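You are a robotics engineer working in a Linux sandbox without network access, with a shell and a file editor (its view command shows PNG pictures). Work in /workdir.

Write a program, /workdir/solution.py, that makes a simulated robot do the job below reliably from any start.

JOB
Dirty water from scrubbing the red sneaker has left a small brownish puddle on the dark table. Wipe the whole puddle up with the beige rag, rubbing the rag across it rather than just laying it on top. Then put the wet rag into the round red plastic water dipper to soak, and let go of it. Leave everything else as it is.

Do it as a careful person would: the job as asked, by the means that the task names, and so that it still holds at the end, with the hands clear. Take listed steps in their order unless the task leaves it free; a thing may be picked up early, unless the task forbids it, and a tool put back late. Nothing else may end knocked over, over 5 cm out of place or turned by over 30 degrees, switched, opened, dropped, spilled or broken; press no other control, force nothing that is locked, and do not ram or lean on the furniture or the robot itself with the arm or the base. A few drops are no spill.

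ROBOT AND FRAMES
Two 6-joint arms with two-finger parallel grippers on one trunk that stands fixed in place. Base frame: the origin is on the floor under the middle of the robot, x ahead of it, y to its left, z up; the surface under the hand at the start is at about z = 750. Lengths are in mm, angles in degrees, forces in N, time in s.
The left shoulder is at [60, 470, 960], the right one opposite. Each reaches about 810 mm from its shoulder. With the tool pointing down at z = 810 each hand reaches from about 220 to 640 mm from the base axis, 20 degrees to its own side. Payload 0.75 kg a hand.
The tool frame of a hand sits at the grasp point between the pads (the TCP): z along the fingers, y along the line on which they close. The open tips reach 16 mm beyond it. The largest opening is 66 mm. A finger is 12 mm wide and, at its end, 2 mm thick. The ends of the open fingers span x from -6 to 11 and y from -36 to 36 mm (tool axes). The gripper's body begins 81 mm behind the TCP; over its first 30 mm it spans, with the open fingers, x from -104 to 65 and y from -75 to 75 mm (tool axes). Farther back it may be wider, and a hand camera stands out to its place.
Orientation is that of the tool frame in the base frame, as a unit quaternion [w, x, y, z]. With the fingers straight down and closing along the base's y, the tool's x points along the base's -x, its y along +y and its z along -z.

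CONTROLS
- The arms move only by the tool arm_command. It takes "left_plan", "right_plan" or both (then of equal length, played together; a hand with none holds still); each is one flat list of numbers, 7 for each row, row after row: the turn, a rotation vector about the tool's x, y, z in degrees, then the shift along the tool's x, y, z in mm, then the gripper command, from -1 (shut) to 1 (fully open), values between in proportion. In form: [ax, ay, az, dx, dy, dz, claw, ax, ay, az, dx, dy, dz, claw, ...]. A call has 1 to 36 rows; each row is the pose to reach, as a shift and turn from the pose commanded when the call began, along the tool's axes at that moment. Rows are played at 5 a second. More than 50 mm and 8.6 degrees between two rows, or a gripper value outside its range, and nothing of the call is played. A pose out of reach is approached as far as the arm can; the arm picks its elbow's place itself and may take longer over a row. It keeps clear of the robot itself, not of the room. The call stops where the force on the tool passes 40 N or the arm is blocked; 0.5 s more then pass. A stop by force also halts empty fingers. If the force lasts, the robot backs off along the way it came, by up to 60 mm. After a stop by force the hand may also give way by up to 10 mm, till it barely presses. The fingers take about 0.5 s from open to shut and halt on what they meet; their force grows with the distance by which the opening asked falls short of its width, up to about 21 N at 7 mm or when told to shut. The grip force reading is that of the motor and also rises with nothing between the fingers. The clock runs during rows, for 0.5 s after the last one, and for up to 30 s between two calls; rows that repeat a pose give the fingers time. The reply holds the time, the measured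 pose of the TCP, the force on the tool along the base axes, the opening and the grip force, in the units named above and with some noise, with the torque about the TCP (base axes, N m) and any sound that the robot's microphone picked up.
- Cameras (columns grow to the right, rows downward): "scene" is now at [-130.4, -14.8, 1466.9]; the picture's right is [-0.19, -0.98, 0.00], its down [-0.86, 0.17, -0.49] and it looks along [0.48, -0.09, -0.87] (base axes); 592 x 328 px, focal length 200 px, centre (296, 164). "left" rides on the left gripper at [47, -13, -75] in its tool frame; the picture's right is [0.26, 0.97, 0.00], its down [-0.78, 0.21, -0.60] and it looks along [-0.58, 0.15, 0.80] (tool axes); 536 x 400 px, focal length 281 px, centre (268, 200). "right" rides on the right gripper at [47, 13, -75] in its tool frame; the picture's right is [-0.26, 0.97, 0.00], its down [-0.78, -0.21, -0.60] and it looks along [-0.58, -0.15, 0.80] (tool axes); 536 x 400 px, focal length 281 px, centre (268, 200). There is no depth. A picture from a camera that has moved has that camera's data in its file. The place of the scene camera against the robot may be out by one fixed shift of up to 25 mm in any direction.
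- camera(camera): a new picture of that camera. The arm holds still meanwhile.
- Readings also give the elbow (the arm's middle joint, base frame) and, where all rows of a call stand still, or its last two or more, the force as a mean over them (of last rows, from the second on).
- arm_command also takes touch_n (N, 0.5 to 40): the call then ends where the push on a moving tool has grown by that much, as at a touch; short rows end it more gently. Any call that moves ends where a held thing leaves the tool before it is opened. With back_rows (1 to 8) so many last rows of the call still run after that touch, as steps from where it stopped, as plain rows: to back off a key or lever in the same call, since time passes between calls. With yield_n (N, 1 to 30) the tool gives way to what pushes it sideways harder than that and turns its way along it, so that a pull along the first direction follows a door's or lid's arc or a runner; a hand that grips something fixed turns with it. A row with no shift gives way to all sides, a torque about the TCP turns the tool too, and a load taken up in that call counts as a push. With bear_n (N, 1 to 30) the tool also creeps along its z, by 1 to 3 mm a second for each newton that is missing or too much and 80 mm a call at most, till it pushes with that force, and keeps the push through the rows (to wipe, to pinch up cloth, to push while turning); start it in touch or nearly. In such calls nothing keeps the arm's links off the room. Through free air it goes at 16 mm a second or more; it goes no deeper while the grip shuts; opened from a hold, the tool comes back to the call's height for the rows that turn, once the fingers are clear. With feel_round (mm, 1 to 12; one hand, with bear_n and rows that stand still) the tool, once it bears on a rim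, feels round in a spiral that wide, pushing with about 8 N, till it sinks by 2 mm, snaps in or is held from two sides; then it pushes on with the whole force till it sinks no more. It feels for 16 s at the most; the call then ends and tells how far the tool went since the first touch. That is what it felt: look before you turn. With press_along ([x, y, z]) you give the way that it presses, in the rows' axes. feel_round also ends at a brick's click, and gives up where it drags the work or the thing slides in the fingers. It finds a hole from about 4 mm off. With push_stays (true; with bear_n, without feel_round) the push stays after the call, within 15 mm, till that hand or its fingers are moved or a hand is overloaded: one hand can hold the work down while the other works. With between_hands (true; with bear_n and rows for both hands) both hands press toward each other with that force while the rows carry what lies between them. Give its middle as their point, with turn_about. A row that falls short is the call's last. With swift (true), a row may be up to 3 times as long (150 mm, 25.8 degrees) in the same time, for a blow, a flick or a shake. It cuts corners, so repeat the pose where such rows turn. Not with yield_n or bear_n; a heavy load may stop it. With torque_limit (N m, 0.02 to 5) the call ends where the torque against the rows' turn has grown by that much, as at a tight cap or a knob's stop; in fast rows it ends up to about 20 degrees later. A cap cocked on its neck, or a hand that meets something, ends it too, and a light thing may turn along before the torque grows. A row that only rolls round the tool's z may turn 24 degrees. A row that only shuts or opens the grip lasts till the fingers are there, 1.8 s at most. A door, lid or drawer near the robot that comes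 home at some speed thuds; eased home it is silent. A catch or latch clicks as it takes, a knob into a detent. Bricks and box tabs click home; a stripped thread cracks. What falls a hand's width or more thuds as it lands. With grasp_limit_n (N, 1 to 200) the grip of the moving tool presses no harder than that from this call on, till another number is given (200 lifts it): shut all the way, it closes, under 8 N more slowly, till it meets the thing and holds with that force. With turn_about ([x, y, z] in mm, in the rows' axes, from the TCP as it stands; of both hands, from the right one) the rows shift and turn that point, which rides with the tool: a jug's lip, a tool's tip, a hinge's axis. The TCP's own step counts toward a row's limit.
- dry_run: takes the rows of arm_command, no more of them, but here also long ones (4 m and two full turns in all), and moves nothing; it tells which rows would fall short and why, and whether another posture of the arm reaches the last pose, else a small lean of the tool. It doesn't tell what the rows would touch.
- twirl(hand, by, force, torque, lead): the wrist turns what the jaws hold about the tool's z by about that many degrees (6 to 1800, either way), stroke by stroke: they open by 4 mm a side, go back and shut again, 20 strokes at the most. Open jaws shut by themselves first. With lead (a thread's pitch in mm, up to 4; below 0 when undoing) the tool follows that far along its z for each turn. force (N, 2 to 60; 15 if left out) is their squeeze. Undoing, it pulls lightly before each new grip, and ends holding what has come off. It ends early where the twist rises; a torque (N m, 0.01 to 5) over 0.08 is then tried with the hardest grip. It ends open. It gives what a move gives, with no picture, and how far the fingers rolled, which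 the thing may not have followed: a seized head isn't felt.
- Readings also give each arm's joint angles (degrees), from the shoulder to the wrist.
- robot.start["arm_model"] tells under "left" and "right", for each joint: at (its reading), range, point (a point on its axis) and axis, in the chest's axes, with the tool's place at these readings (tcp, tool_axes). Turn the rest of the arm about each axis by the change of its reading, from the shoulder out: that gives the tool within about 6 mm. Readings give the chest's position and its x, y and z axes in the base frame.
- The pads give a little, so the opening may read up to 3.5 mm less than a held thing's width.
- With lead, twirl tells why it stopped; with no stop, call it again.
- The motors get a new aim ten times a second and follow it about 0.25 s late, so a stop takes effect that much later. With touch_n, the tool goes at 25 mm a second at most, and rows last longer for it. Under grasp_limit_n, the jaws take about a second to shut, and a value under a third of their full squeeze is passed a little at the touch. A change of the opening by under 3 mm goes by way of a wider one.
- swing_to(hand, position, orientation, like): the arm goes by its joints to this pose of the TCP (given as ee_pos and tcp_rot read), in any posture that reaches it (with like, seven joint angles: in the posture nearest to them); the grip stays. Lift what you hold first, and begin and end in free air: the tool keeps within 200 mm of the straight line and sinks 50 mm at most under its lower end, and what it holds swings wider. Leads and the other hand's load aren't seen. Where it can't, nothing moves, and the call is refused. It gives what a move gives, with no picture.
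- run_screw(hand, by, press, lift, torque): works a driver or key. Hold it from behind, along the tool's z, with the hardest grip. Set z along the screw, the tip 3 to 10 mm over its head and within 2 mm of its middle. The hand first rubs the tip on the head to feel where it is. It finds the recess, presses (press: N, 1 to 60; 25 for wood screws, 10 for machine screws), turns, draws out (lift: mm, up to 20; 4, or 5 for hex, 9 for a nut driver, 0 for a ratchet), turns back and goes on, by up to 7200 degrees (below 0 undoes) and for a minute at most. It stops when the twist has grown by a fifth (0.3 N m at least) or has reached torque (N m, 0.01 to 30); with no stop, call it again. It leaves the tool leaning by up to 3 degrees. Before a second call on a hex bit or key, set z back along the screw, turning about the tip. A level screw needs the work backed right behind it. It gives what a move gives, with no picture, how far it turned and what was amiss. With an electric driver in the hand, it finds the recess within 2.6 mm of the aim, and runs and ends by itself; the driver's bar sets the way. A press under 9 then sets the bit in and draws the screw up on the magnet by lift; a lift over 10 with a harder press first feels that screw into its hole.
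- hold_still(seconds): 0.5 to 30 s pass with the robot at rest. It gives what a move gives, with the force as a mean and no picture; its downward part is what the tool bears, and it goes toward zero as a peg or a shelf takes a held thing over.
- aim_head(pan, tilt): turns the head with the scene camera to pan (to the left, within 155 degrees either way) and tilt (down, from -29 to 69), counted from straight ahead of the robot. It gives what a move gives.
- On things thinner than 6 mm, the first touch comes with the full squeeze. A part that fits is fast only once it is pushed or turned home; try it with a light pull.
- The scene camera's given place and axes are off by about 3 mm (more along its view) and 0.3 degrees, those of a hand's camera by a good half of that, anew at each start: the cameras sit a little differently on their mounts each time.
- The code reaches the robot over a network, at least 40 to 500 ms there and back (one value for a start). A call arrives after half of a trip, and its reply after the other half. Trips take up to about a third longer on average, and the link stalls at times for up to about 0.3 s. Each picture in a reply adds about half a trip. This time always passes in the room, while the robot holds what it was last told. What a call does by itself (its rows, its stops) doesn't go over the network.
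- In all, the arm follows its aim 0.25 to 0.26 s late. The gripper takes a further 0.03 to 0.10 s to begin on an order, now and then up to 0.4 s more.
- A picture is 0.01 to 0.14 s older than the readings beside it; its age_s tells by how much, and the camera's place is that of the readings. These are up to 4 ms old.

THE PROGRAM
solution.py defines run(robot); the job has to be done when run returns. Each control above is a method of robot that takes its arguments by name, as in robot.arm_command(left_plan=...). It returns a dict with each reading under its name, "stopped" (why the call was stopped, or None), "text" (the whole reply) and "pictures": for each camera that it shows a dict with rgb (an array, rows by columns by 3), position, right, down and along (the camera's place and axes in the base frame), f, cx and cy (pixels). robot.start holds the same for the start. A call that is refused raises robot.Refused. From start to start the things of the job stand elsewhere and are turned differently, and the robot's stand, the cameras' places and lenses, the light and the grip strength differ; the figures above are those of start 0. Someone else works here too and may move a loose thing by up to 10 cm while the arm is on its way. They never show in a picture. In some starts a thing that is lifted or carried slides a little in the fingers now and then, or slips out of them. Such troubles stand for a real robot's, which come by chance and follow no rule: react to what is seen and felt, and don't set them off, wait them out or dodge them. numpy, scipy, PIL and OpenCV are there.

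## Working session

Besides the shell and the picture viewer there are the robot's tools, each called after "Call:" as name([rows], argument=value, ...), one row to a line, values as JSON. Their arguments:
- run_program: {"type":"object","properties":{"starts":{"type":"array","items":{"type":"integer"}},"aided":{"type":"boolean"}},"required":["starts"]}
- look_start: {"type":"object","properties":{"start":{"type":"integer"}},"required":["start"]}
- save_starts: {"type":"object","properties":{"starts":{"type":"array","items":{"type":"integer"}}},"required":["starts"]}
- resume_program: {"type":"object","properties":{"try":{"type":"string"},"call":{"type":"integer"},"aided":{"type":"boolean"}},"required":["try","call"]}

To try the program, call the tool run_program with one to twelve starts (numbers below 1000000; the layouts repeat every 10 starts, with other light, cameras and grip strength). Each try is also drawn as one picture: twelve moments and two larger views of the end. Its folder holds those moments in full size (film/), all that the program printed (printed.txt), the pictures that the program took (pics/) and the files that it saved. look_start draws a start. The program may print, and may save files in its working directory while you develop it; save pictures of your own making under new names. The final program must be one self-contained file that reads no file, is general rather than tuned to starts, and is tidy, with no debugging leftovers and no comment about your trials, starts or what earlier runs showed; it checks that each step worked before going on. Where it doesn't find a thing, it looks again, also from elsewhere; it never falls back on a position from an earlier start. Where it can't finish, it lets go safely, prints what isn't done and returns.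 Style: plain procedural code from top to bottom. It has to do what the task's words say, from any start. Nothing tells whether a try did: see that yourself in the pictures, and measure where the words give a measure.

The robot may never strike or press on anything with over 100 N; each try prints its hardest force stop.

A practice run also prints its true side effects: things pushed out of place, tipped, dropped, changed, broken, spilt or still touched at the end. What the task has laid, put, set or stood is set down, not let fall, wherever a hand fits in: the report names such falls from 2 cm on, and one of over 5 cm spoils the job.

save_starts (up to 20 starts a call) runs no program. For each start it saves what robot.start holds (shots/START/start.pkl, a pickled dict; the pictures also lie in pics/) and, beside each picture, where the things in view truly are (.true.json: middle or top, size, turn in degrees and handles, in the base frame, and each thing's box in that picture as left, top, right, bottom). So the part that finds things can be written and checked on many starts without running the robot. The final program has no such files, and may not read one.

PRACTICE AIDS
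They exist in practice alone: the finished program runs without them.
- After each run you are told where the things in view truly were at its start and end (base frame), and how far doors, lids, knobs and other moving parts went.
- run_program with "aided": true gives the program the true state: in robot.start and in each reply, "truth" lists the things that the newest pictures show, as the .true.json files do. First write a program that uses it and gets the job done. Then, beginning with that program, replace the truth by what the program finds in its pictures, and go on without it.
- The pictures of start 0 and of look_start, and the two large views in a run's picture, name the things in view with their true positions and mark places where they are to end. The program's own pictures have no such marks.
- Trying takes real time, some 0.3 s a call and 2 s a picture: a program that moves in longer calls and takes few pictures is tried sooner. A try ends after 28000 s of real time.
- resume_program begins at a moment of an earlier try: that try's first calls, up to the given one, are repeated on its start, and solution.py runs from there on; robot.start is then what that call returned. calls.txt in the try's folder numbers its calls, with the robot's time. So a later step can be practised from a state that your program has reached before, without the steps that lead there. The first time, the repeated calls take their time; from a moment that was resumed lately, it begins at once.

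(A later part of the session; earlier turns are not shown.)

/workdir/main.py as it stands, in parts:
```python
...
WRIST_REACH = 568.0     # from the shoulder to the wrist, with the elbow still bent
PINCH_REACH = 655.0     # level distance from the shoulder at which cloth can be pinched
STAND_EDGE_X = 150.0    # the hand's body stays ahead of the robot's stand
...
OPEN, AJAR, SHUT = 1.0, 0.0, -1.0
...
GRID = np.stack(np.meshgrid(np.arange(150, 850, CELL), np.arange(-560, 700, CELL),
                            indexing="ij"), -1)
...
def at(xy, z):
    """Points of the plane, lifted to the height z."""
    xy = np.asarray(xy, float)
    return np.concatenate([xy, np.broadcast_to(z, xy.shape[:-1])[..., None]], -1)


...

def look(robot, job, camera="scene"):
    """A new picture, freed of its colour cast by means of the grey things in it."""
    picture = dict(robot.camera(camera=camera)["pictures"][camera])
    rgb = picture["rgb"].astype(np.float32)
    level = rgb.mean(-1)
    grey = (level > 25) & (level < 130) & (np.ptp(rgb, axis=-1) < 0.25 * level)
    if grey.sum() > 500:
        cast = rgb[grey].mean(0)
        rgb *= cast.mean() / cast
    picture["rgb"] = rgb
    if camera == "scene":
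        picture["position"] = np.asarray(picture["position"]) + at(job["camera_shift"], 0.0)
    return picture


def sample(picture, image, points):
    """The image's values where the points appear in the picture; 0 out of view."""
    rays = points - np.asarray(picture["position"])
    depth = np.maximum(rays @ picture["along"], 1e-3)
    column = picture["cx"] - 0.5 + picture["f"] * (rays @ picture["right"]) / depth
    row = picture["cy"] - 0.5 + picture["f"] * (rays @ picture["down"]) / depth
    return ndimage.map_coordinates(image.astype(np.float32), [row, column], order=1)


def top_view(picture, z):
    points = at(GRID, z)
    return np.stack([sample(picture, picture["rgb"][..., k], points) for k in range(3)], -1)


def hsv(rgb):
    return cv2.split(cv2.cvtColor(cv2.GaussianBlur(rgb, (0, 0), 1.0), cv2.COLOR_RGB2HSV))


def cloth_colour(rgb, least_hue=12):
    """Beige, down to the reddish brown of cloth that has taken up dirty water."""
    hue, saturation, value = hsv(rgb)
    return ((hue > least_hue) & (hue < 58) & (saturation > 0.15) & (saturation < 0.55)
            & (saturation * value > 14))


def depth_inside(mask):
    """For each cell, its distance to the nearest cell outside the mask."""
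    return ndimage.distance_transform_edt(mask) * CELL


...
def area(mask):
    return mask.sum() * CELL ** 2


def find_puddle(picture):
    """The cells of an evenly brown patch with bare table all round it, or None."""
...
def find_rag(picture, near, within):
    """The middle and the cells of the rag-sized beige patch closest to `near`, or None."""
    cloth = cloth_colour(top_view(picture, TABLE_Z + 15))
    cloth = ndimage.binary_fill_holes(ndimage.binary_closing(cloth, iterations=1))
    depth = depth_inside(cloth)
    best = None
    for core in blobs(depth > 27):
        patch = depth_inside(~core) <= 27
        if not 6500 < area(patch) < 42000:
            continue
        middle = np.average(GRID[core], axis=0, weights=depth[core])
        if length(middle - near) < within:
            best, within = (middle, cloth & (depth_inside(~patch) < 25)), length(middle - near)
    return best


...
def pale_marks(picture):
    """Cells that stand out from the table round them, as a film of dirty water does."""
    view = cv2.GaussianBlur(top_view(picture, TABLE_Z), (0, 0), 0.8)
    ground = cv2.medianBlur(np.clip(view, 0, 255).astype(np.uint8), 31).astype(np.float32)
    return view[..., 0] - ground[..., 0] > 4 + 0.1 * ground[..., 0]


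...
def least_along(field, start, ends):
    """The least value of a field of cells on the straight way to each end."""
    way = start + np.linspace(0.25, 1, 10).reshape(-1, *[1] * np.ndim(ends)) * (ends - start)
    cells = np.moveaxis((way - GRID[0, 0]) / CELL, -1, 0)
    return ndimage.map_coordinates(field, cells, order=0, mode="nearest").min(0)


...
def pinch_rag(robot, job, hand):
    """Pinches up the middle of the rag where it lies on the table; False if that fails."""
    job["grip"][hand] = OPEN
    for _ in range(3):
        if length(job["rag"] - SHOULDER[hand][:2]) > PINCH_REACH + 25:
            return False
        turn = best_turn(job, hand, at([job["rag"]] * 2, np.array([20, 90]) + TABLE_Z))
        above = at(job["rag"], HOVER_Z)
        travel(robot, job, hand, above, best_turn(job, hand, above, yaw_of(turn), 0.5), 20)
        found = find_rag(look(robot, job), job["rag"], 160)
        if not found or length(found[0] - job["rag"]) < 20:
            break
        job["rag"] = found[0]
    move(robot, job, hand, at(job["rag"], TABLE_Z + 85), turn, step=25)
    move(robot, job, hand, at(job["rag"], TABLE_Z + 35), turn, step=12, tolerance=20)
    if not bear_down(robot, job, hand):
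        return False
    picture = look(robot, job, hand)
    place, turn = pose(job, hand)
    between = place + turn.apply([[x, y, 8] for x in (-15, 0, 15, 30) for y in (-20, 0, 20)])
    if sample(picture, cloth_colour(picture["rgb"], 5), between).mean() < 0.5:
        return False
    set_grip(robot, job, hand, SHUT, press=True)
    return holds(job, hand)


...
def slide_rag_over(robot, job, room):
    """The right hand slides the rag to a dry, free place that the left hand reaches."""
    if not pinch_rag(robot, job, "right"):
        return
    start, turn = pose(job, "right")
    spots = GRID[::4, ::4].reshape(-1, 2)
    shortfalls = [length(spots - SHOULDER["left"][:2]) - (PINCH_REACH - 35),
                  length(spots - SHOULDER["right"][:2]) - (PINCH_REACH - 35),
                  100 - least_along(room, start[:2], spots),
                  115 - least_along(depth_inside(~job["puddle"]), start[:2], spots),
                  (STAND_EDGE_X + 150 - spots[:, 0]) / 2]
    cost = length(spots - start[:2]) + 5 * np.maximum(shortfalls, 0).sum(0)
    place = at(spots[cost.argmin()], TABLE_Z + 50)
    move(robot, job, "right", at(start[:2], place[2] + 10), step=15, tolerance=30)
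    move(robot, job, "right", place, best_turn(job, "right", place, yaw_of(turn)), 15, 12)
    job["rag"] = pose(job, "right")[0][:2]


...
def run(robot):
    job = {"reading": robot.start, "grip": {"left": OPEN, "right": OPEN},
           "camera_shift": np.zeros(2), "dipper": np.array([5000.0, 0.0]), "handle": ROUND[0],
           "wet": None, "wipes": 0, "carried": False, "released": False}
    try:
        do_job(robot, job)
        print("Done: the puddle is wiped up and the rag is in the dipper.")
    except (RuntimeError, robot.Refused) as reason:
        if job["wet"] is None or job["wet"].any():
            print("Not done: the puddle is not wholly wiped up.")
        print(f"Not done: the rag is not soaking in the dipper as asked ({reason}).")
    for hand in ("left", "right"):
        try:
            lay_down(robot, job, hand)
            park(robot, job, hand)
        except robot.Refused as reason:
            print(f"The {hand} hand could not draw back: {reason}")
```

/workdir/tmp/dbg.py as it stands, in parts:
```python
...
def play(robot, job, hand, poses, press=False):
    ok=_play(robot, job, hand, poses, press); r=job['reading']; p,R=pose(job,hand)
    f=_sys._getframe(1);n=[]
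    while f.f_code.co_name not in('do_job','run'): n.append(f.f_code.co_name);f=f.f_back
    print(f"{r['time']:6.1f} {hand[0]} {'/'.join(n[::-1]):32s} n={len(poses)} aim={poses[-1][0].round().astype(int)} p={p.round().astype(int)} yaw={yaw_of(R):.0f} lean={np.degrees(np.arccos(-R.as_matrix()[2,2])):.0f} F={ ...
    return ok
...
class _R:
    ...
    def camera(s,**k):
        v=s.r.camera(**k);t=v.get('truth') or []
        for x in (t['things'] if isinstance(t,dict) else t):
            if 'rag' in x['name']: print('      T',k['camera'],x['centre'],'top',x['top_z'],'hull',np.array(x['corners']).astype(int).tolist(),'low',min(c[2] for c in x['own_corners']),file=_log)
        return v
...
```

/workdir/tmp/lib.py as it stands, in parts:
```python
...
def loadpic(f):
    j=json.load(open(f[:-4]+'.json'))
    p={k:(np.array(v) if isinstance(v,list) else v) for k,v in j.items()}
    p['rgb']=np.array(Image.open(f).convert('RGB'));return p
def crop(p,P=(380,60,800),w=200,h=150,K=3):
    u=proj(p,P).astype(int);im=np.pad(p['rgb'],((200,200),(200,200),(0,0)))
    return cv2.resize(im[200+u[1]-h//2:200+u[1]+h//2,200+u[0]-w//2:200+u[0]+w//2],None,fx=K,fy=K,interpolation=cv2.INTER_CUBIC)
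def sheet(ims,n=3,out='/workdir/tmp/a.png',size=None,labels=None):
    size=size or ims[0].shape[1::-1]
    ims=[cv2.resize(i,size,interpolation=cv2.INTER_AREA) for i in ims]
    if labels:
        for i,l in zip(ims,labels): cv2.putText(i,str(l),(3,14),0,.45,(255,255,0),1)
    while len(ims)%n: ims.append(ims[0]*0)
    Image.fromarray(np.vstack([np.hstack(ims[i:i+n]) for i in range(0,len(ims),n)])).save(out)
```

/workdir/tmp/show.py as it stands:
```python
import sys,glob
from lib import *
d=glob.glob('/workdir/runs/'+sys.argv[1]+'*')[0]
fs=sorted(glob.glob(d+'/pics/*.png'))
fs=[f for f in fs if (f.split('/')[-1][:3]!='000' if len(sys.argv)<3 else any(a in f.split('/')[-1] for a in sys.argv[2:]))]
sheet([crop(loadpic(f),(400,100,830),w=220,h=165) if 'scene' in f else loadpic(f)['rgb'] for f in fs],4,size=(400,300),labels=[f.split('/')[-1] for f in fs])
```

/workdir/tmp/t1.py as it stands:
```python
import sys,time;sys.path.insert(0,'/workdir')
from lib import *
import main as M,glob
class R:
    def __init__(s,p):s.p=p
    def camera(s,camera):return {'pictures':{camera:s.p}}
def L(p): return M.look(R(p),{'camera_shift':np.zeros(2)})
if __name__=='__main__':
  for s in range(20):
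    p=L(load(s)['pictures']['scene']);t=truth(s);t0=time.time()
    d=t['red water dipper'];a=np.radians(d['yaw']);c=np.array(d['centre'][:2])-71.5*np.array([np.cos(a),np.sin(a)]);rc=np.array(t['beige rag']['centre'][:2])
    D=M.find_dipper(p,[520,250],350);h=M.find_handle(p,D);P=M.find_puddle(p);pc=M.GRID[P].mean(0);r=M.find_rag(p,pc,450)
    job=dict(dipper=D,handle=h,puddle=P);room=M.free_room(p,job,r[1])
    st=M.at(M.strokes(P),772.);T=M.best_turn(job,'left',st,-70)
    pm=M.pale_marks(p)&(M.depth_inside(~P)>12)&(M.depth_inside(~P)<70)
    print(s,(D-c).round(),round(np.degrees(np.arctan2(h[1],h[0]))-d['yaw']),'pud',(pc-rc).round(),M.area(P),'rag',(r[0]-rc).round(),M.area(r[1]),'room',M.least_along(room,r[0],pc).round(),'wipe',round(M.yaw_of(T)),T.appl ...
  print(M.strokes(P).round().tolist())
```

```bash
cd /workdir/tmp; head -60 ../runs/005_start1/log.txt | grep -v park | cut -c1-150; echo; grep -v "park\|survey" ../runs/005_start5/log.txt | sed 's/  */ /g; s/hull.*low/low/' | cut -c1-150;  python3 show.py 005_start5
```

```text
      T scene [342.0, -122.0, 767.0] top 798.0 hull [[442, -142, 770], [384, -63, 764], [255, -99, 759], [262, -225, 759]] low 752.0
      > find_dipper [481. 352.]
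      > find_handle -100
   8.3 l survey/look_into_dipper/travel/move n=7 aim=[438 364 950] p=[432 368 955] yaw=-20 lean=0 F=[-14   4  -1] w=66.1  
      T left [342.0, -122.0, 767.0] top 798.0 hull [[442, -142, 770], [384, -63, 764], [255, -99, 759], [262, -225, 759]] low 752.0
      > find_dipper [471. 347.]
      T scene [342.0, -122.0, 767.0] top 798.0 hull [[442, -142, 770], [384, -63, 764], [255, -99, 759], [262, -225, 759]] low 752.0
      > find_dipper [481. 352.]
      T scene [342.0, -122.0, 767.0] top 798.0 hull [[442, -142, 770], [384, -63, 764], [255, -99, 759], [262, -225, 759]] low 752.0
      > find_puddle (array([292., 148.]), np.float64(4943.75))
      T scene [342.0, -122.0, 767.0] top 798.0 hull [[442, -142, 770], [384, -63, 764], [255, -99, 759], [262, -225, 759]] low 752.0
      > find_rag (array([ 324., -137.]), np.float64(25843.75))
      T scene [342.0, -122.0, 767.0] top 798.0 hull [[442, -142, 770], [384, -63, 764], [255, -99, 759], [262, -225, 759]] low 752.0
      > find_dipper [471. 347.]
      > locate_rag table
  15.9 r slide_rag_over/pinch_rag/travel/move n=9 aim=[ 324 -137  940] p=[ 323 -141  943] yaw=0 lean=0 F=[ -9 -12  -3] w=66.1  
      T scene [342.0, -122.0, 767.0] top 798.0 hull [[442, -142, 770], [384, -63, 764], [255, -99, 759], [262, -225, 759]] low 752.0
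      > find_rag (array([ 324., -136.]), np.float64(25887.5))
  18.0 r slide_rag_over/pinch_rag/move    n=5 aim=[ 324 -137  835] p=[ 328 -131  841] yaw=-0 lean=1 F=[2 2 5] w=66.1  
  18.9 r slide_rag_over/pinch_rag/move    n=1 aim=[ 324 -137  835] p=[ 324 -136  835] yaw=-0 lean=0 F=[2 4 5] w=66.1  
  20.7 r slide_rag_over/pinch_rag/move    n=5 aim=[ 324 -137  785] p=[ 326 -136  786] yaw=-0 lean=0 F=[2 3 6] w=66.1  
  22.4 r slide_rag_over/pinch_rag/bear_down n=5 aim=[ 326 -136  786] p=[ 326 -136  776] yaw=-0 lean=0 F=[-1  1  8] w=66.0  
  24.1 r slide_rag_over/pinch_rag/bear_down n=5 aim=[ 326 -136  776] p=[ 326 -136  775] yaw=0 lean=0 F=[-5 -6  9] w=66.0  
      T right [342.0, -122.0, 765.0] top 790.0 hull [[442, -142, 770], [384, -63, 766], [252, -101, 758], [262, -225, 759]] low 752.0
  27.0 r lay_down/rise/move               n=9 aim=[ 326 -136  990] p=[ 324 -139  966] yaw=0 lean=3 F=[ 0 -2 -8] w=66.1  
  27.9 r lay_down/rise/move               n=1 aim=[ 326 -136  990] p=[ 327 -135  990] yaw=-0 lean=0 F=[ 0 -1 -9] w=66.1  
      T scene [338.0, -126.0, 766.0] top 791.0 hull [[443, -142, 770], [380, -65, 767], [243, -110, 758], [263, -233, 757]] low 753.0
      > find_rag (array([ 321., -140.]), np.float64(27193.75))
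      T scene [338.0, -126.0, 766.0] top 791.0 hull [[443, -142, 770], [380, -65, 767], [243, -110, 758], [263, -233, 757]] low 753.0
      > find_dipper [471. 347.]
      > locate_rag table
  33.6 r slide_rag_over/pinch_rag/travel/move n=9 aim=[ 321 -140  940] p=[ 317 -148  944] yaw=-0 lean=0 F=[ -9 -12  -2] w=66.1  
      T scene [338.0, -126.0, 766.0] top 791.0 hull [[443, -142, 770], [380, -65, 767], [243, -110, 758], [263, -233, 757]] low 753.0
      > find_rag (array([ 321., -140.]), np.float64(27118.75))
  35.7 r slide_rag_over/pinch_rag/move    n=5 aim=[ 321 -140  835] p=[ 324 -134  841] yaw=-0 lean=1 F=[2 0 5] w=66.1  
  36.6 r slide_rag_over/pinch_rag/move    n=1 aim=[ 321 -140  835] p=[ 320 -139  833] yaw=0 lean=0 F=[2 4 5] w=66.1  
  38.1 r slide_rag_over/pinch_rag/move    n=4 aim=[ 321 -140  785] p=[ 320 -140  787] yaw=0 lean=0 F=[2 4 5] w=66.1  
  39.8 r slide_rag_over/pinch_rag/bear_down n=5 aim=[ 320 -140  787] p=[ 321 -139  778] yaw=0 lean=0 F=[1 3 7] w=66.1  
  41.6 r slide_rag_over/pinch_rag/bear_down n=5 aim=[ 321 -139  778] p=[ 321 -139  775] yaw=0 lean=1 F=[ 0  1 10] w=66.0  
  43.3 r slide_rag_over/pinch_rag/bear_down n=5 aim=[ 321 -139  775] p=[ 321 -139  775] yaw=0 lean=1 F=[0 0 9] w=66.0  
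      T right [338.0, -126.0, 764.0] top 789.0 hull [[442, -142, 770], [379, -66, 768], [245, -108, 758], [263, -233, 757]] low 752.0
  46.3 r lay_down/rise/move               n=9 aim=[ 321 -139  990] p=[ 320 -142  969] yaw=0 lean=2 F=[-1 -1 -9] w=66.1  
  47.2 r lay_down/rise/move               n=1 aim=[ 321 -139  990] p=[ 321 -139  990] yaw=-0 lean=0 F=[-2  0 -8] w=66.1  
      T scene [335.0, -129.0, 765.0] top 791.0 hull [[442, -142, 770], [376, -67, 768], [238, -115, 757], [263, -240, 757]] low 752.0
      > find_rag (array([ 318., -143.]), np.float64(27706.25))
      T scene [335.0, -129.0, 765.0] top 791.0 hull [[442, -142, 770], [376, -67, 768], [238, -115, 757], [263, -240, 757]] low 752.0
      > find_dipper [471. 347.]
      > locate_rag table
  52.9 r slide_rag_over/pinch_rag/travel/move n=9 aim=[ 318 -143  940] p=[ 317 -149  944] yaw=0 lean=1 F=[ -8 -12  -2] w=66.1  
      T scene [335.0, -129.0, 765.0] top 791.0 hull [[442, -142, 770], [376, -67, 768], [238, -115, 757], [263, -240, 757]] low 752.0
      > find_rag (array([ 318., -143.]), np.float64(27756.25))
  55.1 r slide_rag_over/pinch_rag/move    n=5 aim=[ 318 -143  835] p=[ 321 -137  839] yaw=0 lean=1 F=[2 2 6] w=66.1  
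  56.0 r slide_rag_over/pinch_rag/move    n=1 aim=[ 318 -143  835] p=[ 317 -142  833] yaw=0 lean=0 F=[1 4 4] w=66.1  
  57.7 r slide_rag_over/pinch_rag/move    n=5 aim=[ 318 -143  785] p=[ 317 -144  787] yaw=-0 lean=0 F=[2 4 6] w=66.1  

 T scene [292.0, -222.0, 767.0] top 798.0 low 752.0
 > find_dipper [446. 308.]
 > find_handle -145
 T left [292.0, -222.0, 767.0] top 798.0 low 752.0
 > find_dipper [458. 306.]
 T scene [292.0, -222.0, 767.0] top 798.0 low 752.0
 > find_dipper [446. 308.]
 T scene [292.0, -222.0, 767.0] top 798.0 low 752.0
 > find_puddle (array([260., 53.]), np.float64(4862.5))
 T scene [292.0, -222.0, 767.0] top 798.0 low 752.0
 > find_rag (array([ 297., -227.]), np.float64(24818.75))
 T scene [292.0, -222.0, 767.0] top 798.0 low 752.0
 > find_dipper [458. 306.]
 > locate_rag table
 15.3 r slide_rag_over/pinch_rag/travel/move n=7 aim=[ 297 -227 940] p=[ 294 -232 944] yaw=-0 lean=0 F=[-8 -9 -1] w=66.0 
 T scene [292.0, -222.0, 767.0] top 798.0 low 752.0
 > find_rag (array([ 297., -227.]), np.float64(24850.0))
 17.3 r slide_rag_over/pinch_rag/move n=5 aim=[ 297 -227 835] p=[ 303 -222 840] yaw=0 lean=1 F=[2 1 7] w=66.0 
 18.2 r slide_rag_over/pinch_rag/move n=1 aim=[ 297 -227 835] p=[ 297 -227 834] yaw=-0 lean=0 F=[0 2 5] w=66.0 
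 19.9 r slide_rag_over/pinch_rag/move n=5 aim=[ 297 -227 785] p=[ 297 -227 786] yaw=-0 lean=0 F=[2 2 7] w=66.0 
 21.6 r slide_rag_over/pinch_rag/bear_down n=5 aim=[ 297 -227 786] p=[ 298 -227 778] yaw=-0 lean=0 F=[1 2 8] w=66.0 
 23.2 r slide_rag_over/pinch_rag/bear_down n=5 aim=[ 298 -227 778] p=[ 298 -226 776] yaw=-0 lean=0 F=[ 1 1 10] w=65.9 
 24.9 r slide_rag_over/pinch_rag/bear_down n=5 aim=[ 298 -226 776] p=[ 298 -226 776] yaw=-0 lean=0 F=[0 1 9] w=65.9 
 T right [292.0, -221.0, 764.0] top 791.0 low 752.0
 28.0 r slide_rag_over/pinch_rag/set_grip n=4 aim=[ 298 -226 776] p=[ 298 -226 774] yaw=-0 lean=0 F=[1 1 8] w=7.2 
 29.3 r slide_rag_over/move n=3 aim=[ 298 -226 810] p=[ 292 -233 795] yaw=-0 lean=2 F=[ 0 0 -10] w=7.1 
 31.8 r slide_rag_over/move n=9 aim=[ 310 -100 800] p=[312 -99 812] yaw=0 lean=1 F=[ -8 -12 2] w=7.1 
 32.6 r slide_rag_over/move n=1 aim=[ 310 -100 800] p=[ 309 -100 801] yaw=-0 lean=0 F=[ -8 -12 3] w=7.1 
 33.7 r lay_down/move n=2 aim=[ 309 -100 785] p=[310 -98 787] yaw=0 lean=0 F=[-3 -3 5] w=7.1 
 36.4 r lay_down/set_grip n=4 aim=[310 -98 787] p=[310 -98 787] yaw=0 lean=0 F=[3 3 1] w=65.8 
 38.8 r lay_down/rise/move n=9 aim=[310 -98 990] p=[311 -97 970] yaw=0 lean=2 F=[ 1 1 -8] w=65.8 
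 39.7 r lay_down/rise/move n=1 aim=[310 -98 990] p=[310 -99 990] yaw=0 lean=0 F=[ 0 -1 -8] w=65.8 
 T scene [302.0, -113.0, 766.0] top 802.0 low 753.0
 > find_rag (array([ 316., -119.]), np.float64(29125.0))
 T scene [302.0, -113.0, 766.0] top 802.0 low 753.0
 > find_dipper [458. 306.]
 > locate_rag table
 47.0 l pinch_rag/travel/move n=18 aim=[ 316 -119 940] p=[ 317 -113 933] yaw=-60 lean=30 F=[-9 23 -4] w=66.3 
 T scene [302.0, -113.0, 766.0] top 802.0 low 753.0
 > find_rag (array([ 298., -109.]), np.float64(23418.75))
 48.4 l pinch_rag/travel/move n=2 aim=[ 298 -109 940] p=[ 298 -111 942] yaw=-51 lean=26 F=[-9 26 -4] w=66.3 
 T scene [302.0, -113.0, 766.0] top 802.0 low 753.0
 > find_rag (array([ 294., -107.]), np.float64(22112.5))
 50.4 l pinch_rag/move n=5 aim=[ 298 -109 835] p=[ 296 -110 836] yaw=-50 lean=20 F=[-9 24 3] w=66.3 
 52.0 l pinch_rag/move n=5 aim=[ 298 -109 785] p=[ 300 -114 790] yaw=-50 lean=21 F=[ 1 -4 6] w=66.3 
 53.7 l pinch_rag/bear_down n=5 aim=[ 300 -114 790] p=[ 300 -114 776] yaw=-50 lean=21 F=[-4 8 7] w=66.3 
 55.3 l pinch_rag/bear_down n=5 aim=[ 300 -114 776] p=[ 301 -114 775] yaw=-50 lean=21 F=[-4 11 9] w=66.3 
 T left [303.0, -112.0, 765.0] top 799.0 low 753.0
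 58.4 l pinch_rag/set_grip n=4 aim=[ 301 -114 775] p=[ 305 -115 775] yaw=-50 lean=22 F=[ 2 0 10] w=7.1 
 85.8 l wipe n=139 aim=[202 -2 775] p=[229 -2 772] yaw=-79 lean=6 F=[ 12 -17 9] w=6.3 
 87.9 l wipe/move n=7 aim=[290 53 860] p=[273 53 836] yaw=-79 lean=8 F=[ 8 -19 -6] w=5.3 
 90.8 l wipe/move n=11 aim=[ 340 53 1080] p=[ 340 57 1082] yaw=-80 lean=10 F=[-5 4 -9] w=5.3 
 T scene [342.0, 68.0, 1026.0] top 1101.0 low 925.0
 > find_remnants (np.float64(0.0), '')
 T scene [341.0, 68.0, 1026.0] top 1101.0 low 925.0
 > find_dipper [458. 306.]
 94.8 l put_in_dipper/move n=14 aim=[ 458 306 1080] p=[ 457 306 1090] yaw=-21 lean=2 F=[-16 5 -11] w=5.0 
 95.7 l put_in_dipper/move n=1 aim=[ 458 306 1080] p=[ 460 309 1086] yaw=-20 lean=1 F=[2 0 6] w=5.0 
 96.5 l put_in_dipper/move n=1 aim=[ 458 306 1080] p=[ 458 306 1080] yaw=-20 lean=0 F=[2 0 6] w=5.0 
 T scene [449.0, 314.0, 1023.0] top 1099.0 low 927.0
 > find_dipper [457. 305.]
 98.3 l put_in_dipper/move n=4 aim=[ 458 306 1004] p=[457 305 998] yaw=-20 lean=1 F=[ 7 -3 5] w=5.0 
 T scene [448.0, 314.0, 941.0] top 1017.0 low 845.0
 > find_dipper [457. 306.]
 100.0 l put_in_dipper/move n=4 aim=[458 306 924] p=[460 304 929] yaw=-20 lean=0 F=[ 2 -1 6] w=5.0 
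 T scene [455.0, 311.0, 872.0] top 947.0 low 774.0
 > find_dipper [457. 305.]
 102.8 l put_in_dipper/move n=9 aim=[458 306 826] p=[458 306 826] yaw=-20 lean=0 F=[ 3 -2 6] w=5.0 
 104.4 l put_in_dipper/set_grip n=4 aim=[458 306 826] p=[458 308 824] yaw=-20 lean=0 F=[-3 1 5] w=32.6 
 106.3 l put_in_dipper/rise/move n=6 aim=[458 308 970] p=[455 308 949] yaw=-20 lean=2 F=[ 0 0 -8] w=32.6 
 107.2 l put_in_dipper/rise/move n=1 aim=[458 308 970] p=[458 308 971] yaw=-20 lean=0 F=[ 1 0 -9] w=32.6 
 108.9 l lay_down/set_grip n=4 aim=[458 308 971] p=[458 308 972] yaw=-20 lean=0 F=[ 4 -2 -8] w=66.1 
 T scene [455.0, 313.0, 796.0] top 866.0 low 756.0
 > find_dipper [458. 306.]
 110.3 l g/locate_rag/look_into_dipper/travel/move n=2 aim=[416 323 950] p=[420 323 954] yaw=-20 lean=1 F=[16 -6 0] w=66.1 
 T left [455.0, 313.0, 796.0] top 866.0 low 756.0
 T scene [455.0, 313.0, 796.0] top 866.0 low 756.0
 > find_dipper [458. 306.]
 > find_overhang None
 > find_overhang None
 > rag_in_dipper True
 > locate_rag dipper
 117.0 l travel/move n=13 aim=[260 53 980] p=[257 58 982] yaw=-59 lean=1 F=[-7 16 -6] w=66.1 
 118.3 l travel/move n=3 aim=[260 53 925] p=[258 50 926] yaw=-60 lean=15 F=[-11 20 -4] w=66.1 
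 T left [455.0, 313.0, 796.0] top 866.0 low 756.0
```

View /workdir/tmp/a.png

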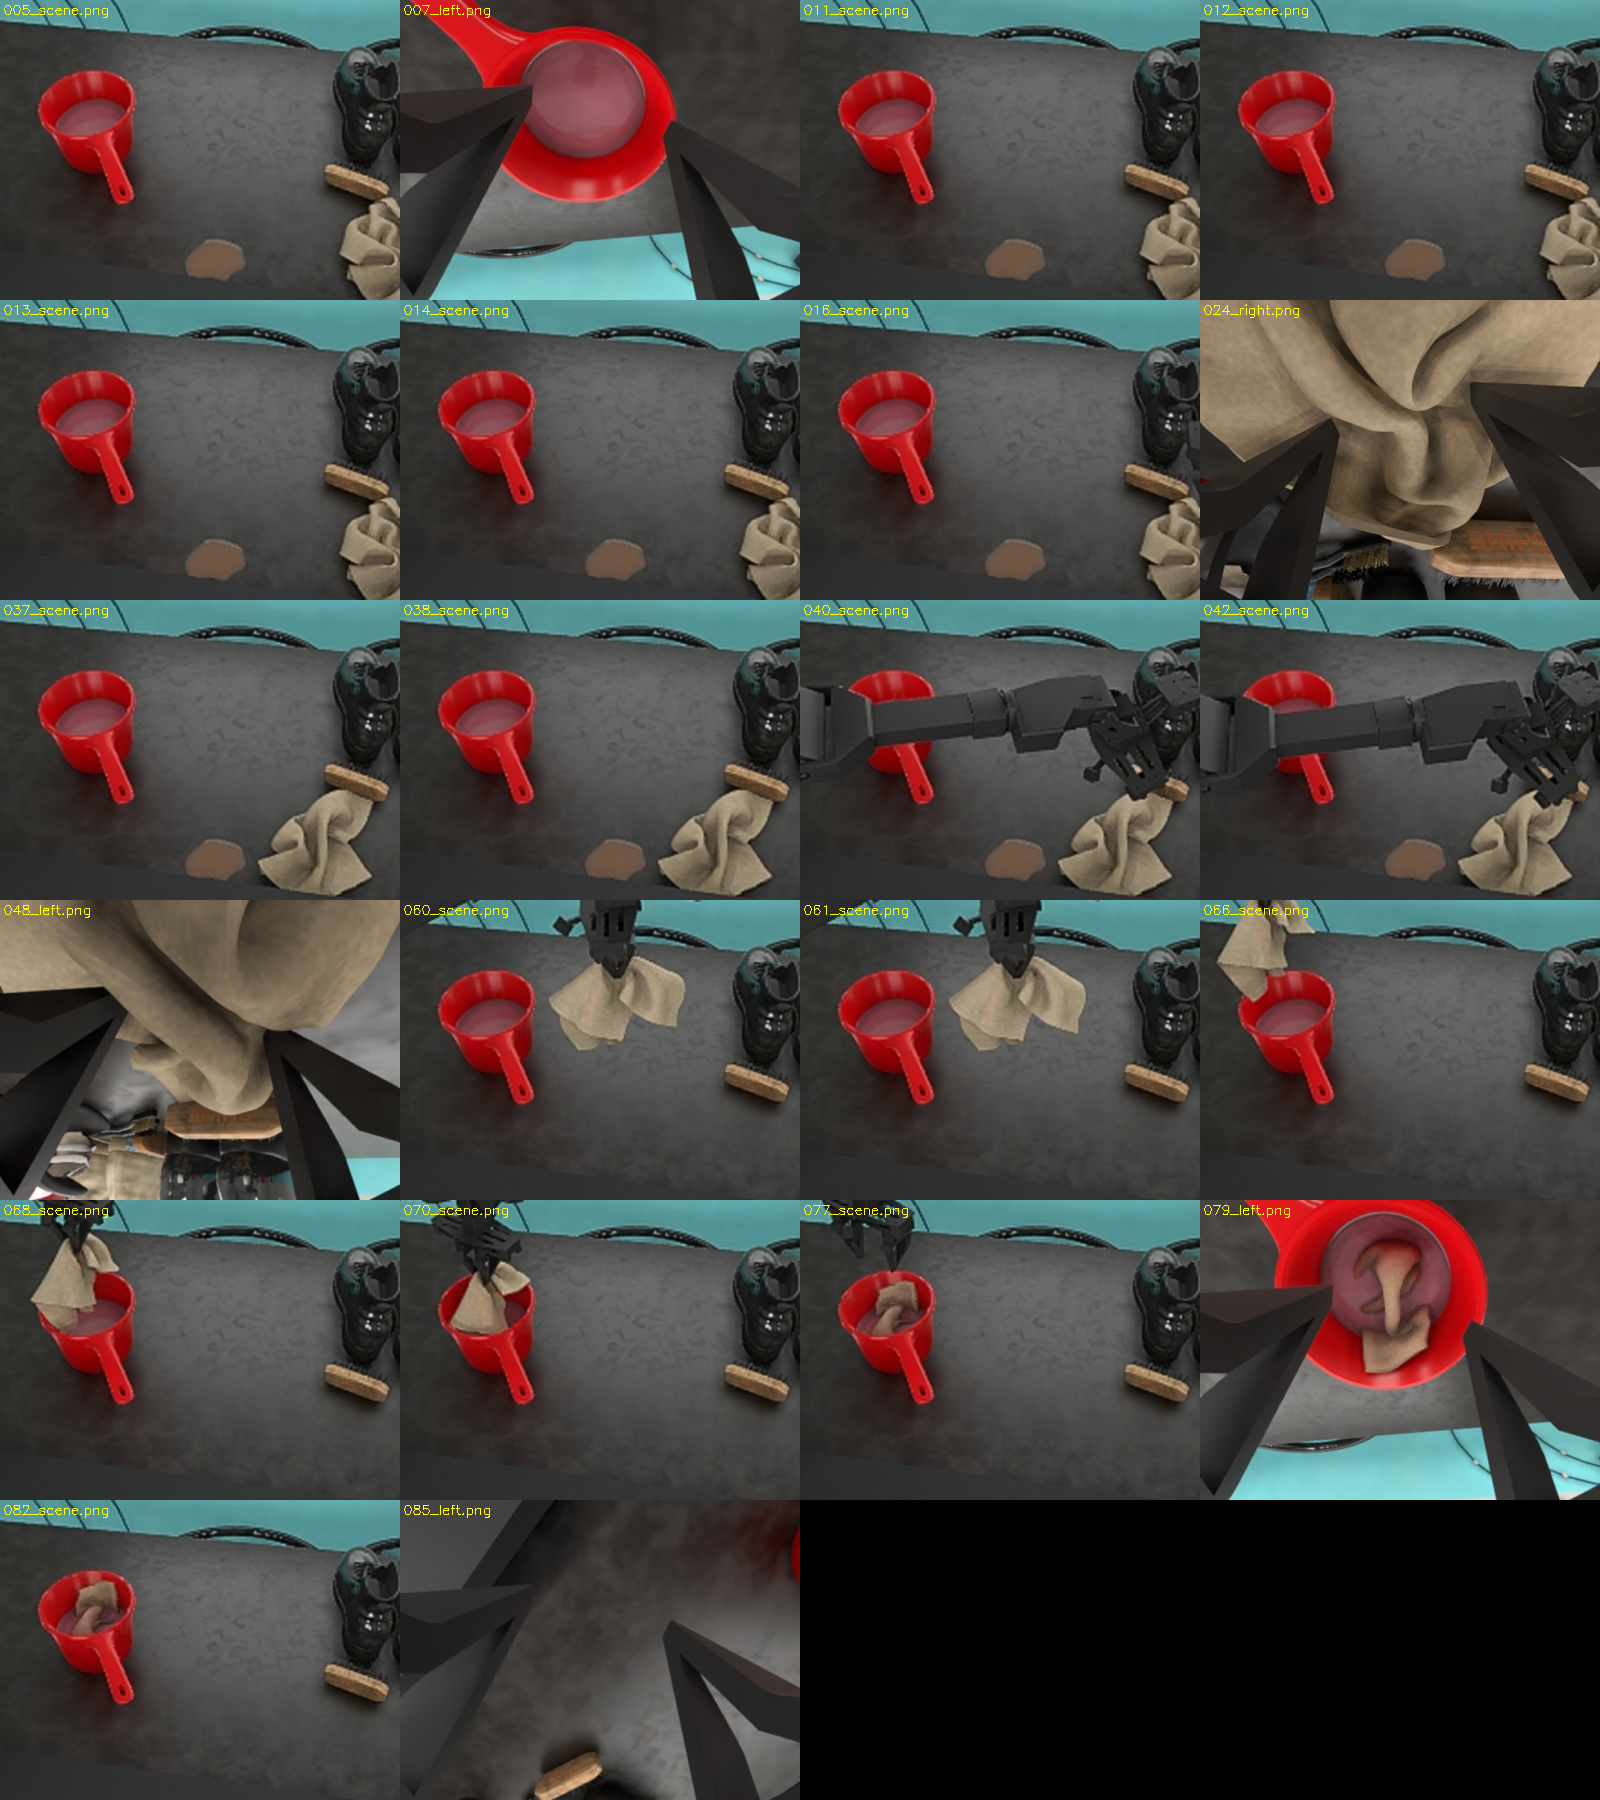

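```bash
cd /workdir/tmp; cat > t2.py <<'E'
from t1 import *
fs=sorted(glob.glob('../runs/005_start1/pics/*_right.png'))[:3]+sorted(glob.glob('../runs/005_start[25]/pics/*t.png'))
for f in fs:
    p=loadpic(f);q=L(p);rgb=p['rgb'].astype(np.float32)
    g=(q['rgb'].mean((0,1))/rgb.mean((0,1)))
    lv=rgb.mean(-1);dark=(lv>15)&(lv<60)&(np.ptp(rgb,axis=-1)<.3*lv)
    d=np.median(rgb[dark]/lv[dark][:,None],0); 
    h=M.hsv(rgb);h2=M.hsv(q['rgb'])
    print(f[8:],(1/g).round(2),'dark',(rgb[dark].mean(0)/lv[dark].mean()).round(2),'raw',[round(float(np.median(a[40:140,230:330])),2) for a in h],'bal',[round(float(np.median(a[40:140,230:330])),2) for a in h2])
sheet([loadpic(fs[1])['rgb'],L(loadpic(fs[1]))['rgb'].clip(0,255).astype(np.uint8)]+[loadpic(f)['rgb'] for f in sorted(glob.glob('../runs/005_start2/pics/*t.png'))[-2:]],4,size=(400,300))
E
python3 t2.py
```

```text
005_start1/pics/000_right.png [0.99 1.01 1.  ] dark [0.97 1.   1.02] raw [42.84, 0.2, 79.83] bal [38.34, 0.21, 80.85]
005_start1/pics/023_right.png [1.07 1.02 0.91] dark [1.01 1.01 0.98] raw [39.34, 0.24, 114.94] bal [37.79, 0.12, 107.9]
005_start1/pics/039_right.png [1.07 1.02 0.91] dark [1.01 1.01 0.98] raw [39.14, 0.25, 113.53] bal [38.15, 0.12, 106.24]
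005_start2/pics/000_left.png [1.06 1.   0.93] dark [1.07 1.   0.93] raw [26.66, 0.17, 47.31] bal [17.12, 0.05, 44.51]
005_start2/pics/000_right.png [1.02 1.   0.98] dark [1.02 1.   0.97] raw [31.51, 0.07, 53.34] bal [32.01, 0.03, 52.3]
005_start2/pics/007_left.png [1.06 1.   0.93] dark [1.08 1.   0.93] raw [356.75, 0.46, 119.77] bal [350.12, 0.43, 112.69]
005_start2/pics/025_right.png [1.05 1.   0.94] dark [1.07 1.   0.93] raw [35.21, 0.29, 126.6] bal [38.3, 0.21, 120.19]
005_start2/pics/050_left.png [1.05 1.   0.94] dark [1.08 1.01 0.92] raw [34.28, 0.37, 70.69] bal [35.9, 0.3, 67.17]
005_start2/pics/080_left.png [1.06 1.   0.94] dark [1.07 1.   0.93] raw [16.87, 0.52, 101.39] bal [16.2, 0.46, 95.55]
005_start2/pics/086_left.png [1.06 1.   0.94] dark [1.07 1.   0.93] raw [32.03, 0.14, 50.11] bal [33.71, 0.03, 47.34]
005_start5/pics/000_left.png [1.03 1.   0.97] dark [1.04 1.   0.96] raw [16.2, 0.21, 53.55] bal [19.69, 0.16, 51.76]
005_start5/pics/000_right.png [1.04 1.   0.97] dark [1.04 1.   0.96] raw [27.65, 0.09, 67.1] bal [34.51, 0.02, 64.78]
005_start5/pics/007_left.png [1.04 0.99 0.96] dark [1.06 0.99 0.95] raw [354.41, 0.49, 141.05] bal [351.34, 0.46, 135.24]
005_start5/pics/024_right.png [1.06 1.   0.94] dark [1.09 1.   0.91] raw [34.06, 0.31, 149.49] bal [38.16, 0.22, 140.76]
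005_start5/pics/048_left.png [1.03 1.   0.97] dark [1.05 1.   0.95] raw [34.32, 0.3, 103.53] bal [35.53, 0.25, 100.34]
005_start5/pics/079_left.png [1.04 1.   0.97] dark [1.05 0.99 0.96] raw [353.5, 0.49, 118.51] bal [350.29, 0.46, 114.14]
005_start5/pics/085_left.png [1.03 1.   0.97] dark [1.05 0.99 0.96] raw [24.15, 0.1, 56.34] bal [27.77, 0.04, 54.45]
```

View /workdir/tmp/a.png

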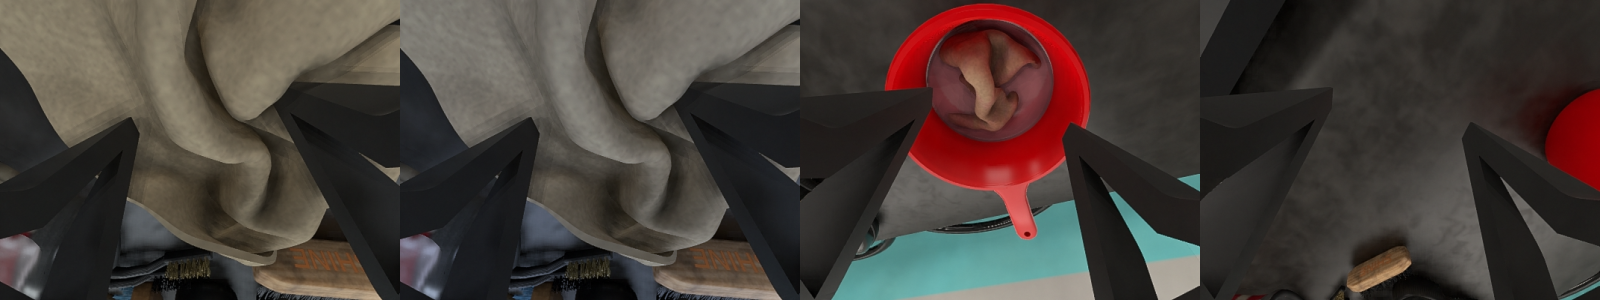

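```bash
cd /workdir; python3 - <<'E'
s=open('main.py').read()
a=s.index('def look(robot');b=s.index('def sample(')
s=s[:a]+'''def colour_cast(picture):
    """A camera's colour cast, from the dark grey table and robot in a wide view."""
    rgb = cv2.blur(picture["rgb"].astype(np.float32), (5, 5)) + 0.1
    level = rgb.mean(-1)
    grey = (level > 20) & (level < 100) & (np.ptp(rgb, axis=-1) < 0.28 * level)
    return np.median(rgb[grey] / level[grey, None], axis=0) if grey.any() else np.float32(1)


def look(robot, job, camera="scene"):
    """A new picture, freed of the camera's colour cast."""
    picture = dict(robot.camera(camera=camera)["pictures"][camera])
    picture["rgb"] = picture["rgb"].astype(np.float32) / job["cast"][camera]
    if camera == "scene":
        picture["position"] = np.asarray(picture["position"]) + at(job["camera_shift"], 0.0)
    return picture


'''+s[b:]
s=s.replace('''        patch = depth_inside(~core) <= 27
        if not 6500 < area(patch) < 42000:
            continue
        middle = np.average(GRID[core], axis=0, weights=depth[core])
''','''        patch = depth_inside(~core) <= 27
        if not 6500 < area(patch) < 48000:
            continue
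        weights = np.maximum(depth[core] - 0.55 * depth[core].max(), 0)
        middle = np.average(GRID[core], axis=0, weights=weights)
''')
s=s.replace('''    job = {"reading": robot.start, "grip": {"left": OPEN, "right": OPEN},
''','''    job = {"reading": robot.start, "grip": {"left": OPEN, "right": OPEN},
           "cast": {name: colour_cast(view) for name, view in robot.start["pictures"].items()},
''')
s=s.replace("PINCH_REACH = 655.0","PINCH_REACH = 672.0").replace("115 - least_along(depth_inside","135 - least_along(depth_inside")
s=s.replace("PINCH_REACH + 25","PINCH_REACH + 15")
s=s.replace("(saturation > 0.15) & (saturation < 0.55)\n            & (saturation * value > 14))","(saturation > 0.14) & (saturation < 0.55)\n            & (saturation * value > 12))")
open('main.py','w').write(s)
E
cat main.py tmp/dbg.py > solution.py; sed -i 's/np.arccos(-R.as_matrix()\[2,2\])/np.arccos(min(1,-R.as_matrix()[2,2]))/' tmp/dbg.py; cat main.py tmp/dbg.py > solution.py
cd tmp; sed -i "s/^def L(p).*/def L(p,ref=None,shift=(0,0)): return M.look(R(p),{'camera_shift':np.array(shift,float),'cast':{'scene':M.colour_cast(ref or p)}})/" t1.py; python3 t1.py | cut -c1-90 | head -20
cat > t3.py <<'E'
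from t1 import *
ims=[]
for d,fs in (('003_start1',['005','025','028','052']),('005_start5',['012','060']),('005_start2',['012','083'])):
    al=sorted(glob.glob(f'../runs/{d}/pics/*_scene.png'));ref=loadpic(al[0])
    fs=[min(al,key=lambda f:abs(int(f.split('/')[-1][:3])-int(k))) for k in fs]
    p0=L(loadpic(fs[0]),ref);P=M.find_puddle(p0);i,j=np.argwhere(P).mean(0).astype(int);i=max(i,45)
    for f in fs:
        p=L(loadpic(f),ref);v=cv2.GaussianBlur(M.top_view(p,750.),(0,0),.8);g=cv2.medianBlur(v.clip(0,255).astype(np.uint8),31).astype(np.float32)
        e=v[...,0]-g[...,0];z=M.depth_inside(~P)<35
        print(f,(e/g[...,0].clip(1))[z].max().round(2),e[z].max().round(),M.area(M.pale_marks(p)&z))
        im=(v*2).clip(0,255).astype(np.uint8);m=im.copy();m[M.pale_marks(p)&z]=[0,255,0]
        ims.append(np.vstack([im[i-45:i+45,j-45:j+45],m[i-45:i+45,j-45:j+45]]))
sheet(ims,8,size=(200,400))
E
python3 t3.py
```

```text
0 [-13. -13.] 359 pud [-50. 265.] 4843.75 rag [-18. -15.] 33618.75 room 192.0 wipe -70 [ 0
1 [ 4. -2.] -2 pud [-39. 276.] 5018.75 rag [-9. -9.] 26537.5 room 122.0 wipe 0 [ 0.37  0. 
2 [ 0. -6.] -162 pud [-40. 270.] 4625.0 rag [-10. -10.] 26725.0 room 74.0 wipe -90 [ 0.  0
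3 [2. 2.] 0 pud [-44. 278.] 4687.5 rag [-15.  -3.] 26443.75 room 135.0 wipe -100 [ 0.05  0
4 [-38.  -5.] 3 pud [-66. 273.] 4700.0 rag [-36.  -5.] 28862.5 room 139.0 wipe -10 [ 0.  0
5 [-7. -3.] 2 pud [-45. 276.] 4925.0 rag [-8. -2.] 25512.5 room 117.0 wipe -90 [-0.    0.1
6 [-16.   2.] -3 pud [-54. 281.] 4868.75 rag [-23.   0.] 26512.5 room 135.0 wipe -90 [ 0. 
7 [-20. -11.] 2 pud [-63. 268.] 4612.5 rag [-31. -12.] 26312.5 room 133.0 wipe -10 [ 0.  0
8 [-16. -16.] 4 pud [-50. 262.] 4768.75 rag [-19. -18.] 27200.0 room 133.0 wipe -80 [ 0.01
9 [-16.  -5.] 0 pud [-54. 271.] 4675.0 rag [-24. -10.] 26693.75 room 135.0 wipe -80 [ 0.  
10 [-15. -16.] 359 pud [-53. 262.] 4643.75 rag [-22. -20.] 27606.25 room 135.0 wipe -80 [ 
11 [-5. -9.] -2 pud [-44. 272.] 4868.75 rag [-16.  -8.] 26412.5 room 117.0 wipe 0 [ 0.34  
12 [-10.  -5.] -2 pud [-49. 272.] 4475.0 rag [-18.  -9.] 26562.5 room 135.0 wipe -70 [ 0. 
13 [-2. -7.] 0 pud [-47. 269.] 4893.75 rag [-15. -13.] 28331.25 room 136.0 wipe -100 [ 0.0
14 [-14.  -4.] 3 pud [-51. 269.] 4637.5 rag [-19. -13.] 28162.5 room 141.0 wipe -70 [ 0.  
15 [-23.  -6.] 2 pud [-61. 271.] 5087.5 rag [-23.  -8.] 25912.5 room 120.0 wipe -90 [-0.  
16 [-4. -7.] -3 pud [-42. 274.] 4631.25 rag [-13.  -7.] 26475.0 room 132.0 wipe -70 [ 0.  
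17 [-12.  -5.] -188 pud [-58. 270.] 4912.5 rag [-27. -14.] 27406.25 room 135.0 wipe -90 [-
18 [-17. -12.] -1 pud [-55. 264.] 4712.5 rag [-24. -17.] 27631.25 room 135.0 wipe -90 [ 0.
19 [-7.  2.] 0 pud [-46. 277.] 4725.0 rag [-16.  -6.] 28437.5 room 138.0 wipe -70 [ 0.  0.
../runs/003_start1/pics/005_scene.png 0.82 52.0 3250.0
../runs/003_start1/pics/025_scene.png 0.93 68.0 3768.75
../runs/003_start1/pics/028_scene.png 0.81 56.0 912.5
../runs/003_start1/pics/052_scene.png 0.45 26.0 450.0
../runs/005_start5/pics/012_scene.png 0.77 47.0 3243.75
../runs/005_start5/pics/060_scene.png 0.14 8.0 0.0
../runs/005_start2/pics/012_scene.png 0.65 36.0 3150.0
../runs/005_start2/pics/083_scene.png 0.16 7.0 0.0
```

View /workdir/tmp/a.png

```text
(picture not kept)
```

```bash
cd /workdir; ls runs; wc -l main.py solution.py; grep -n "colour_cast\|PINCH_REACH =" solution.py; python3 -c "import solution"
cat > tmp/sum.py <<'E'
import sys,glob,re
for d in sorted(glob.glob('/workdir/runs/'+sys.argv[1]+'*')):
    L=open(d+'/log.txt').read().split('\n');out=[];last=None;F=0
    for l in L:
        m=re.search(r'F=\[(.*?)\] w=([-\d.]+)(.*)',l)
        if m:
            F=max(F,sum(float(v)**2 for v in m[1].split())**.5)
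            name=l.split()[2]
            if m[3].strip(): out.append(f'!{l.split()[0]} {name} w={m[2]} {m[3].strip()[:90]}!')
            elif ('set_grip' in name and 'pinch' in name) or name=='wipe': out.append(f"{l.split()[1]}:{name.split('/')[0]} w={m[2]}")
        elif '> locate_rag' in l: out.append(l.split()[-1].upper())
        elif '> find_remnants' in l: out.append('rem'+re.search(r'float64\(([\d.]+)',l)[1])
        elif '> find_overhang' in l and 'None' not in l: out.append('OVERHANG')
        elif '> find_dipper None' in l or 'find_rag None' in l: out.append(l.split()[1]+'=None')
        elif ' T ' in l: last=l
    print(d.split('/')[-1],f'Fmax={F:.0f}',' | '.join(out),'|',re.sub(r'hull.*','',last or '').strip())
E
cat > tmp/ends.py <<'E'
import sys,glob
from lib import *
ims=[];lab=[]
for d in sorted(glob.glob('/workdir/runs/'+sys.argv[1]+'*')):
    l=sorted(glob.glob(d+'/pics/*_left.png'));s=sorted(glob.glob(d+'/pics/*_scene.png'))
    n=int(sys.argv[2]) if len(sys.argv)>2 else 2
    ims+=[crop(loadpic(s[-1]),(420,130,800),w=220,h=165)]+[loadpic(f)['rgb'] for f in l[-n:]];lab+=[d.split('_')[-1]]+['']*n
ims=[(255*(i/255.)**.75).astype(np.uint8) for i in ims]
sheet(ims,6,size=(280,210),labels=lab)
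E
```

```text
002_start0
003_start1
004_start15
004_start2
004_start8
005_start1
005_start2
005_start5
  663 main.py
  707 solution.py
 1370 total
17:PINCH_REACH = 672.0     # level distance from the shoulder at which cloth can be pinched
54:def colour_cast(picture):
648:           "cast": {name: colour_cast(view) for name, view in robot.start["pictures"].items()},
```

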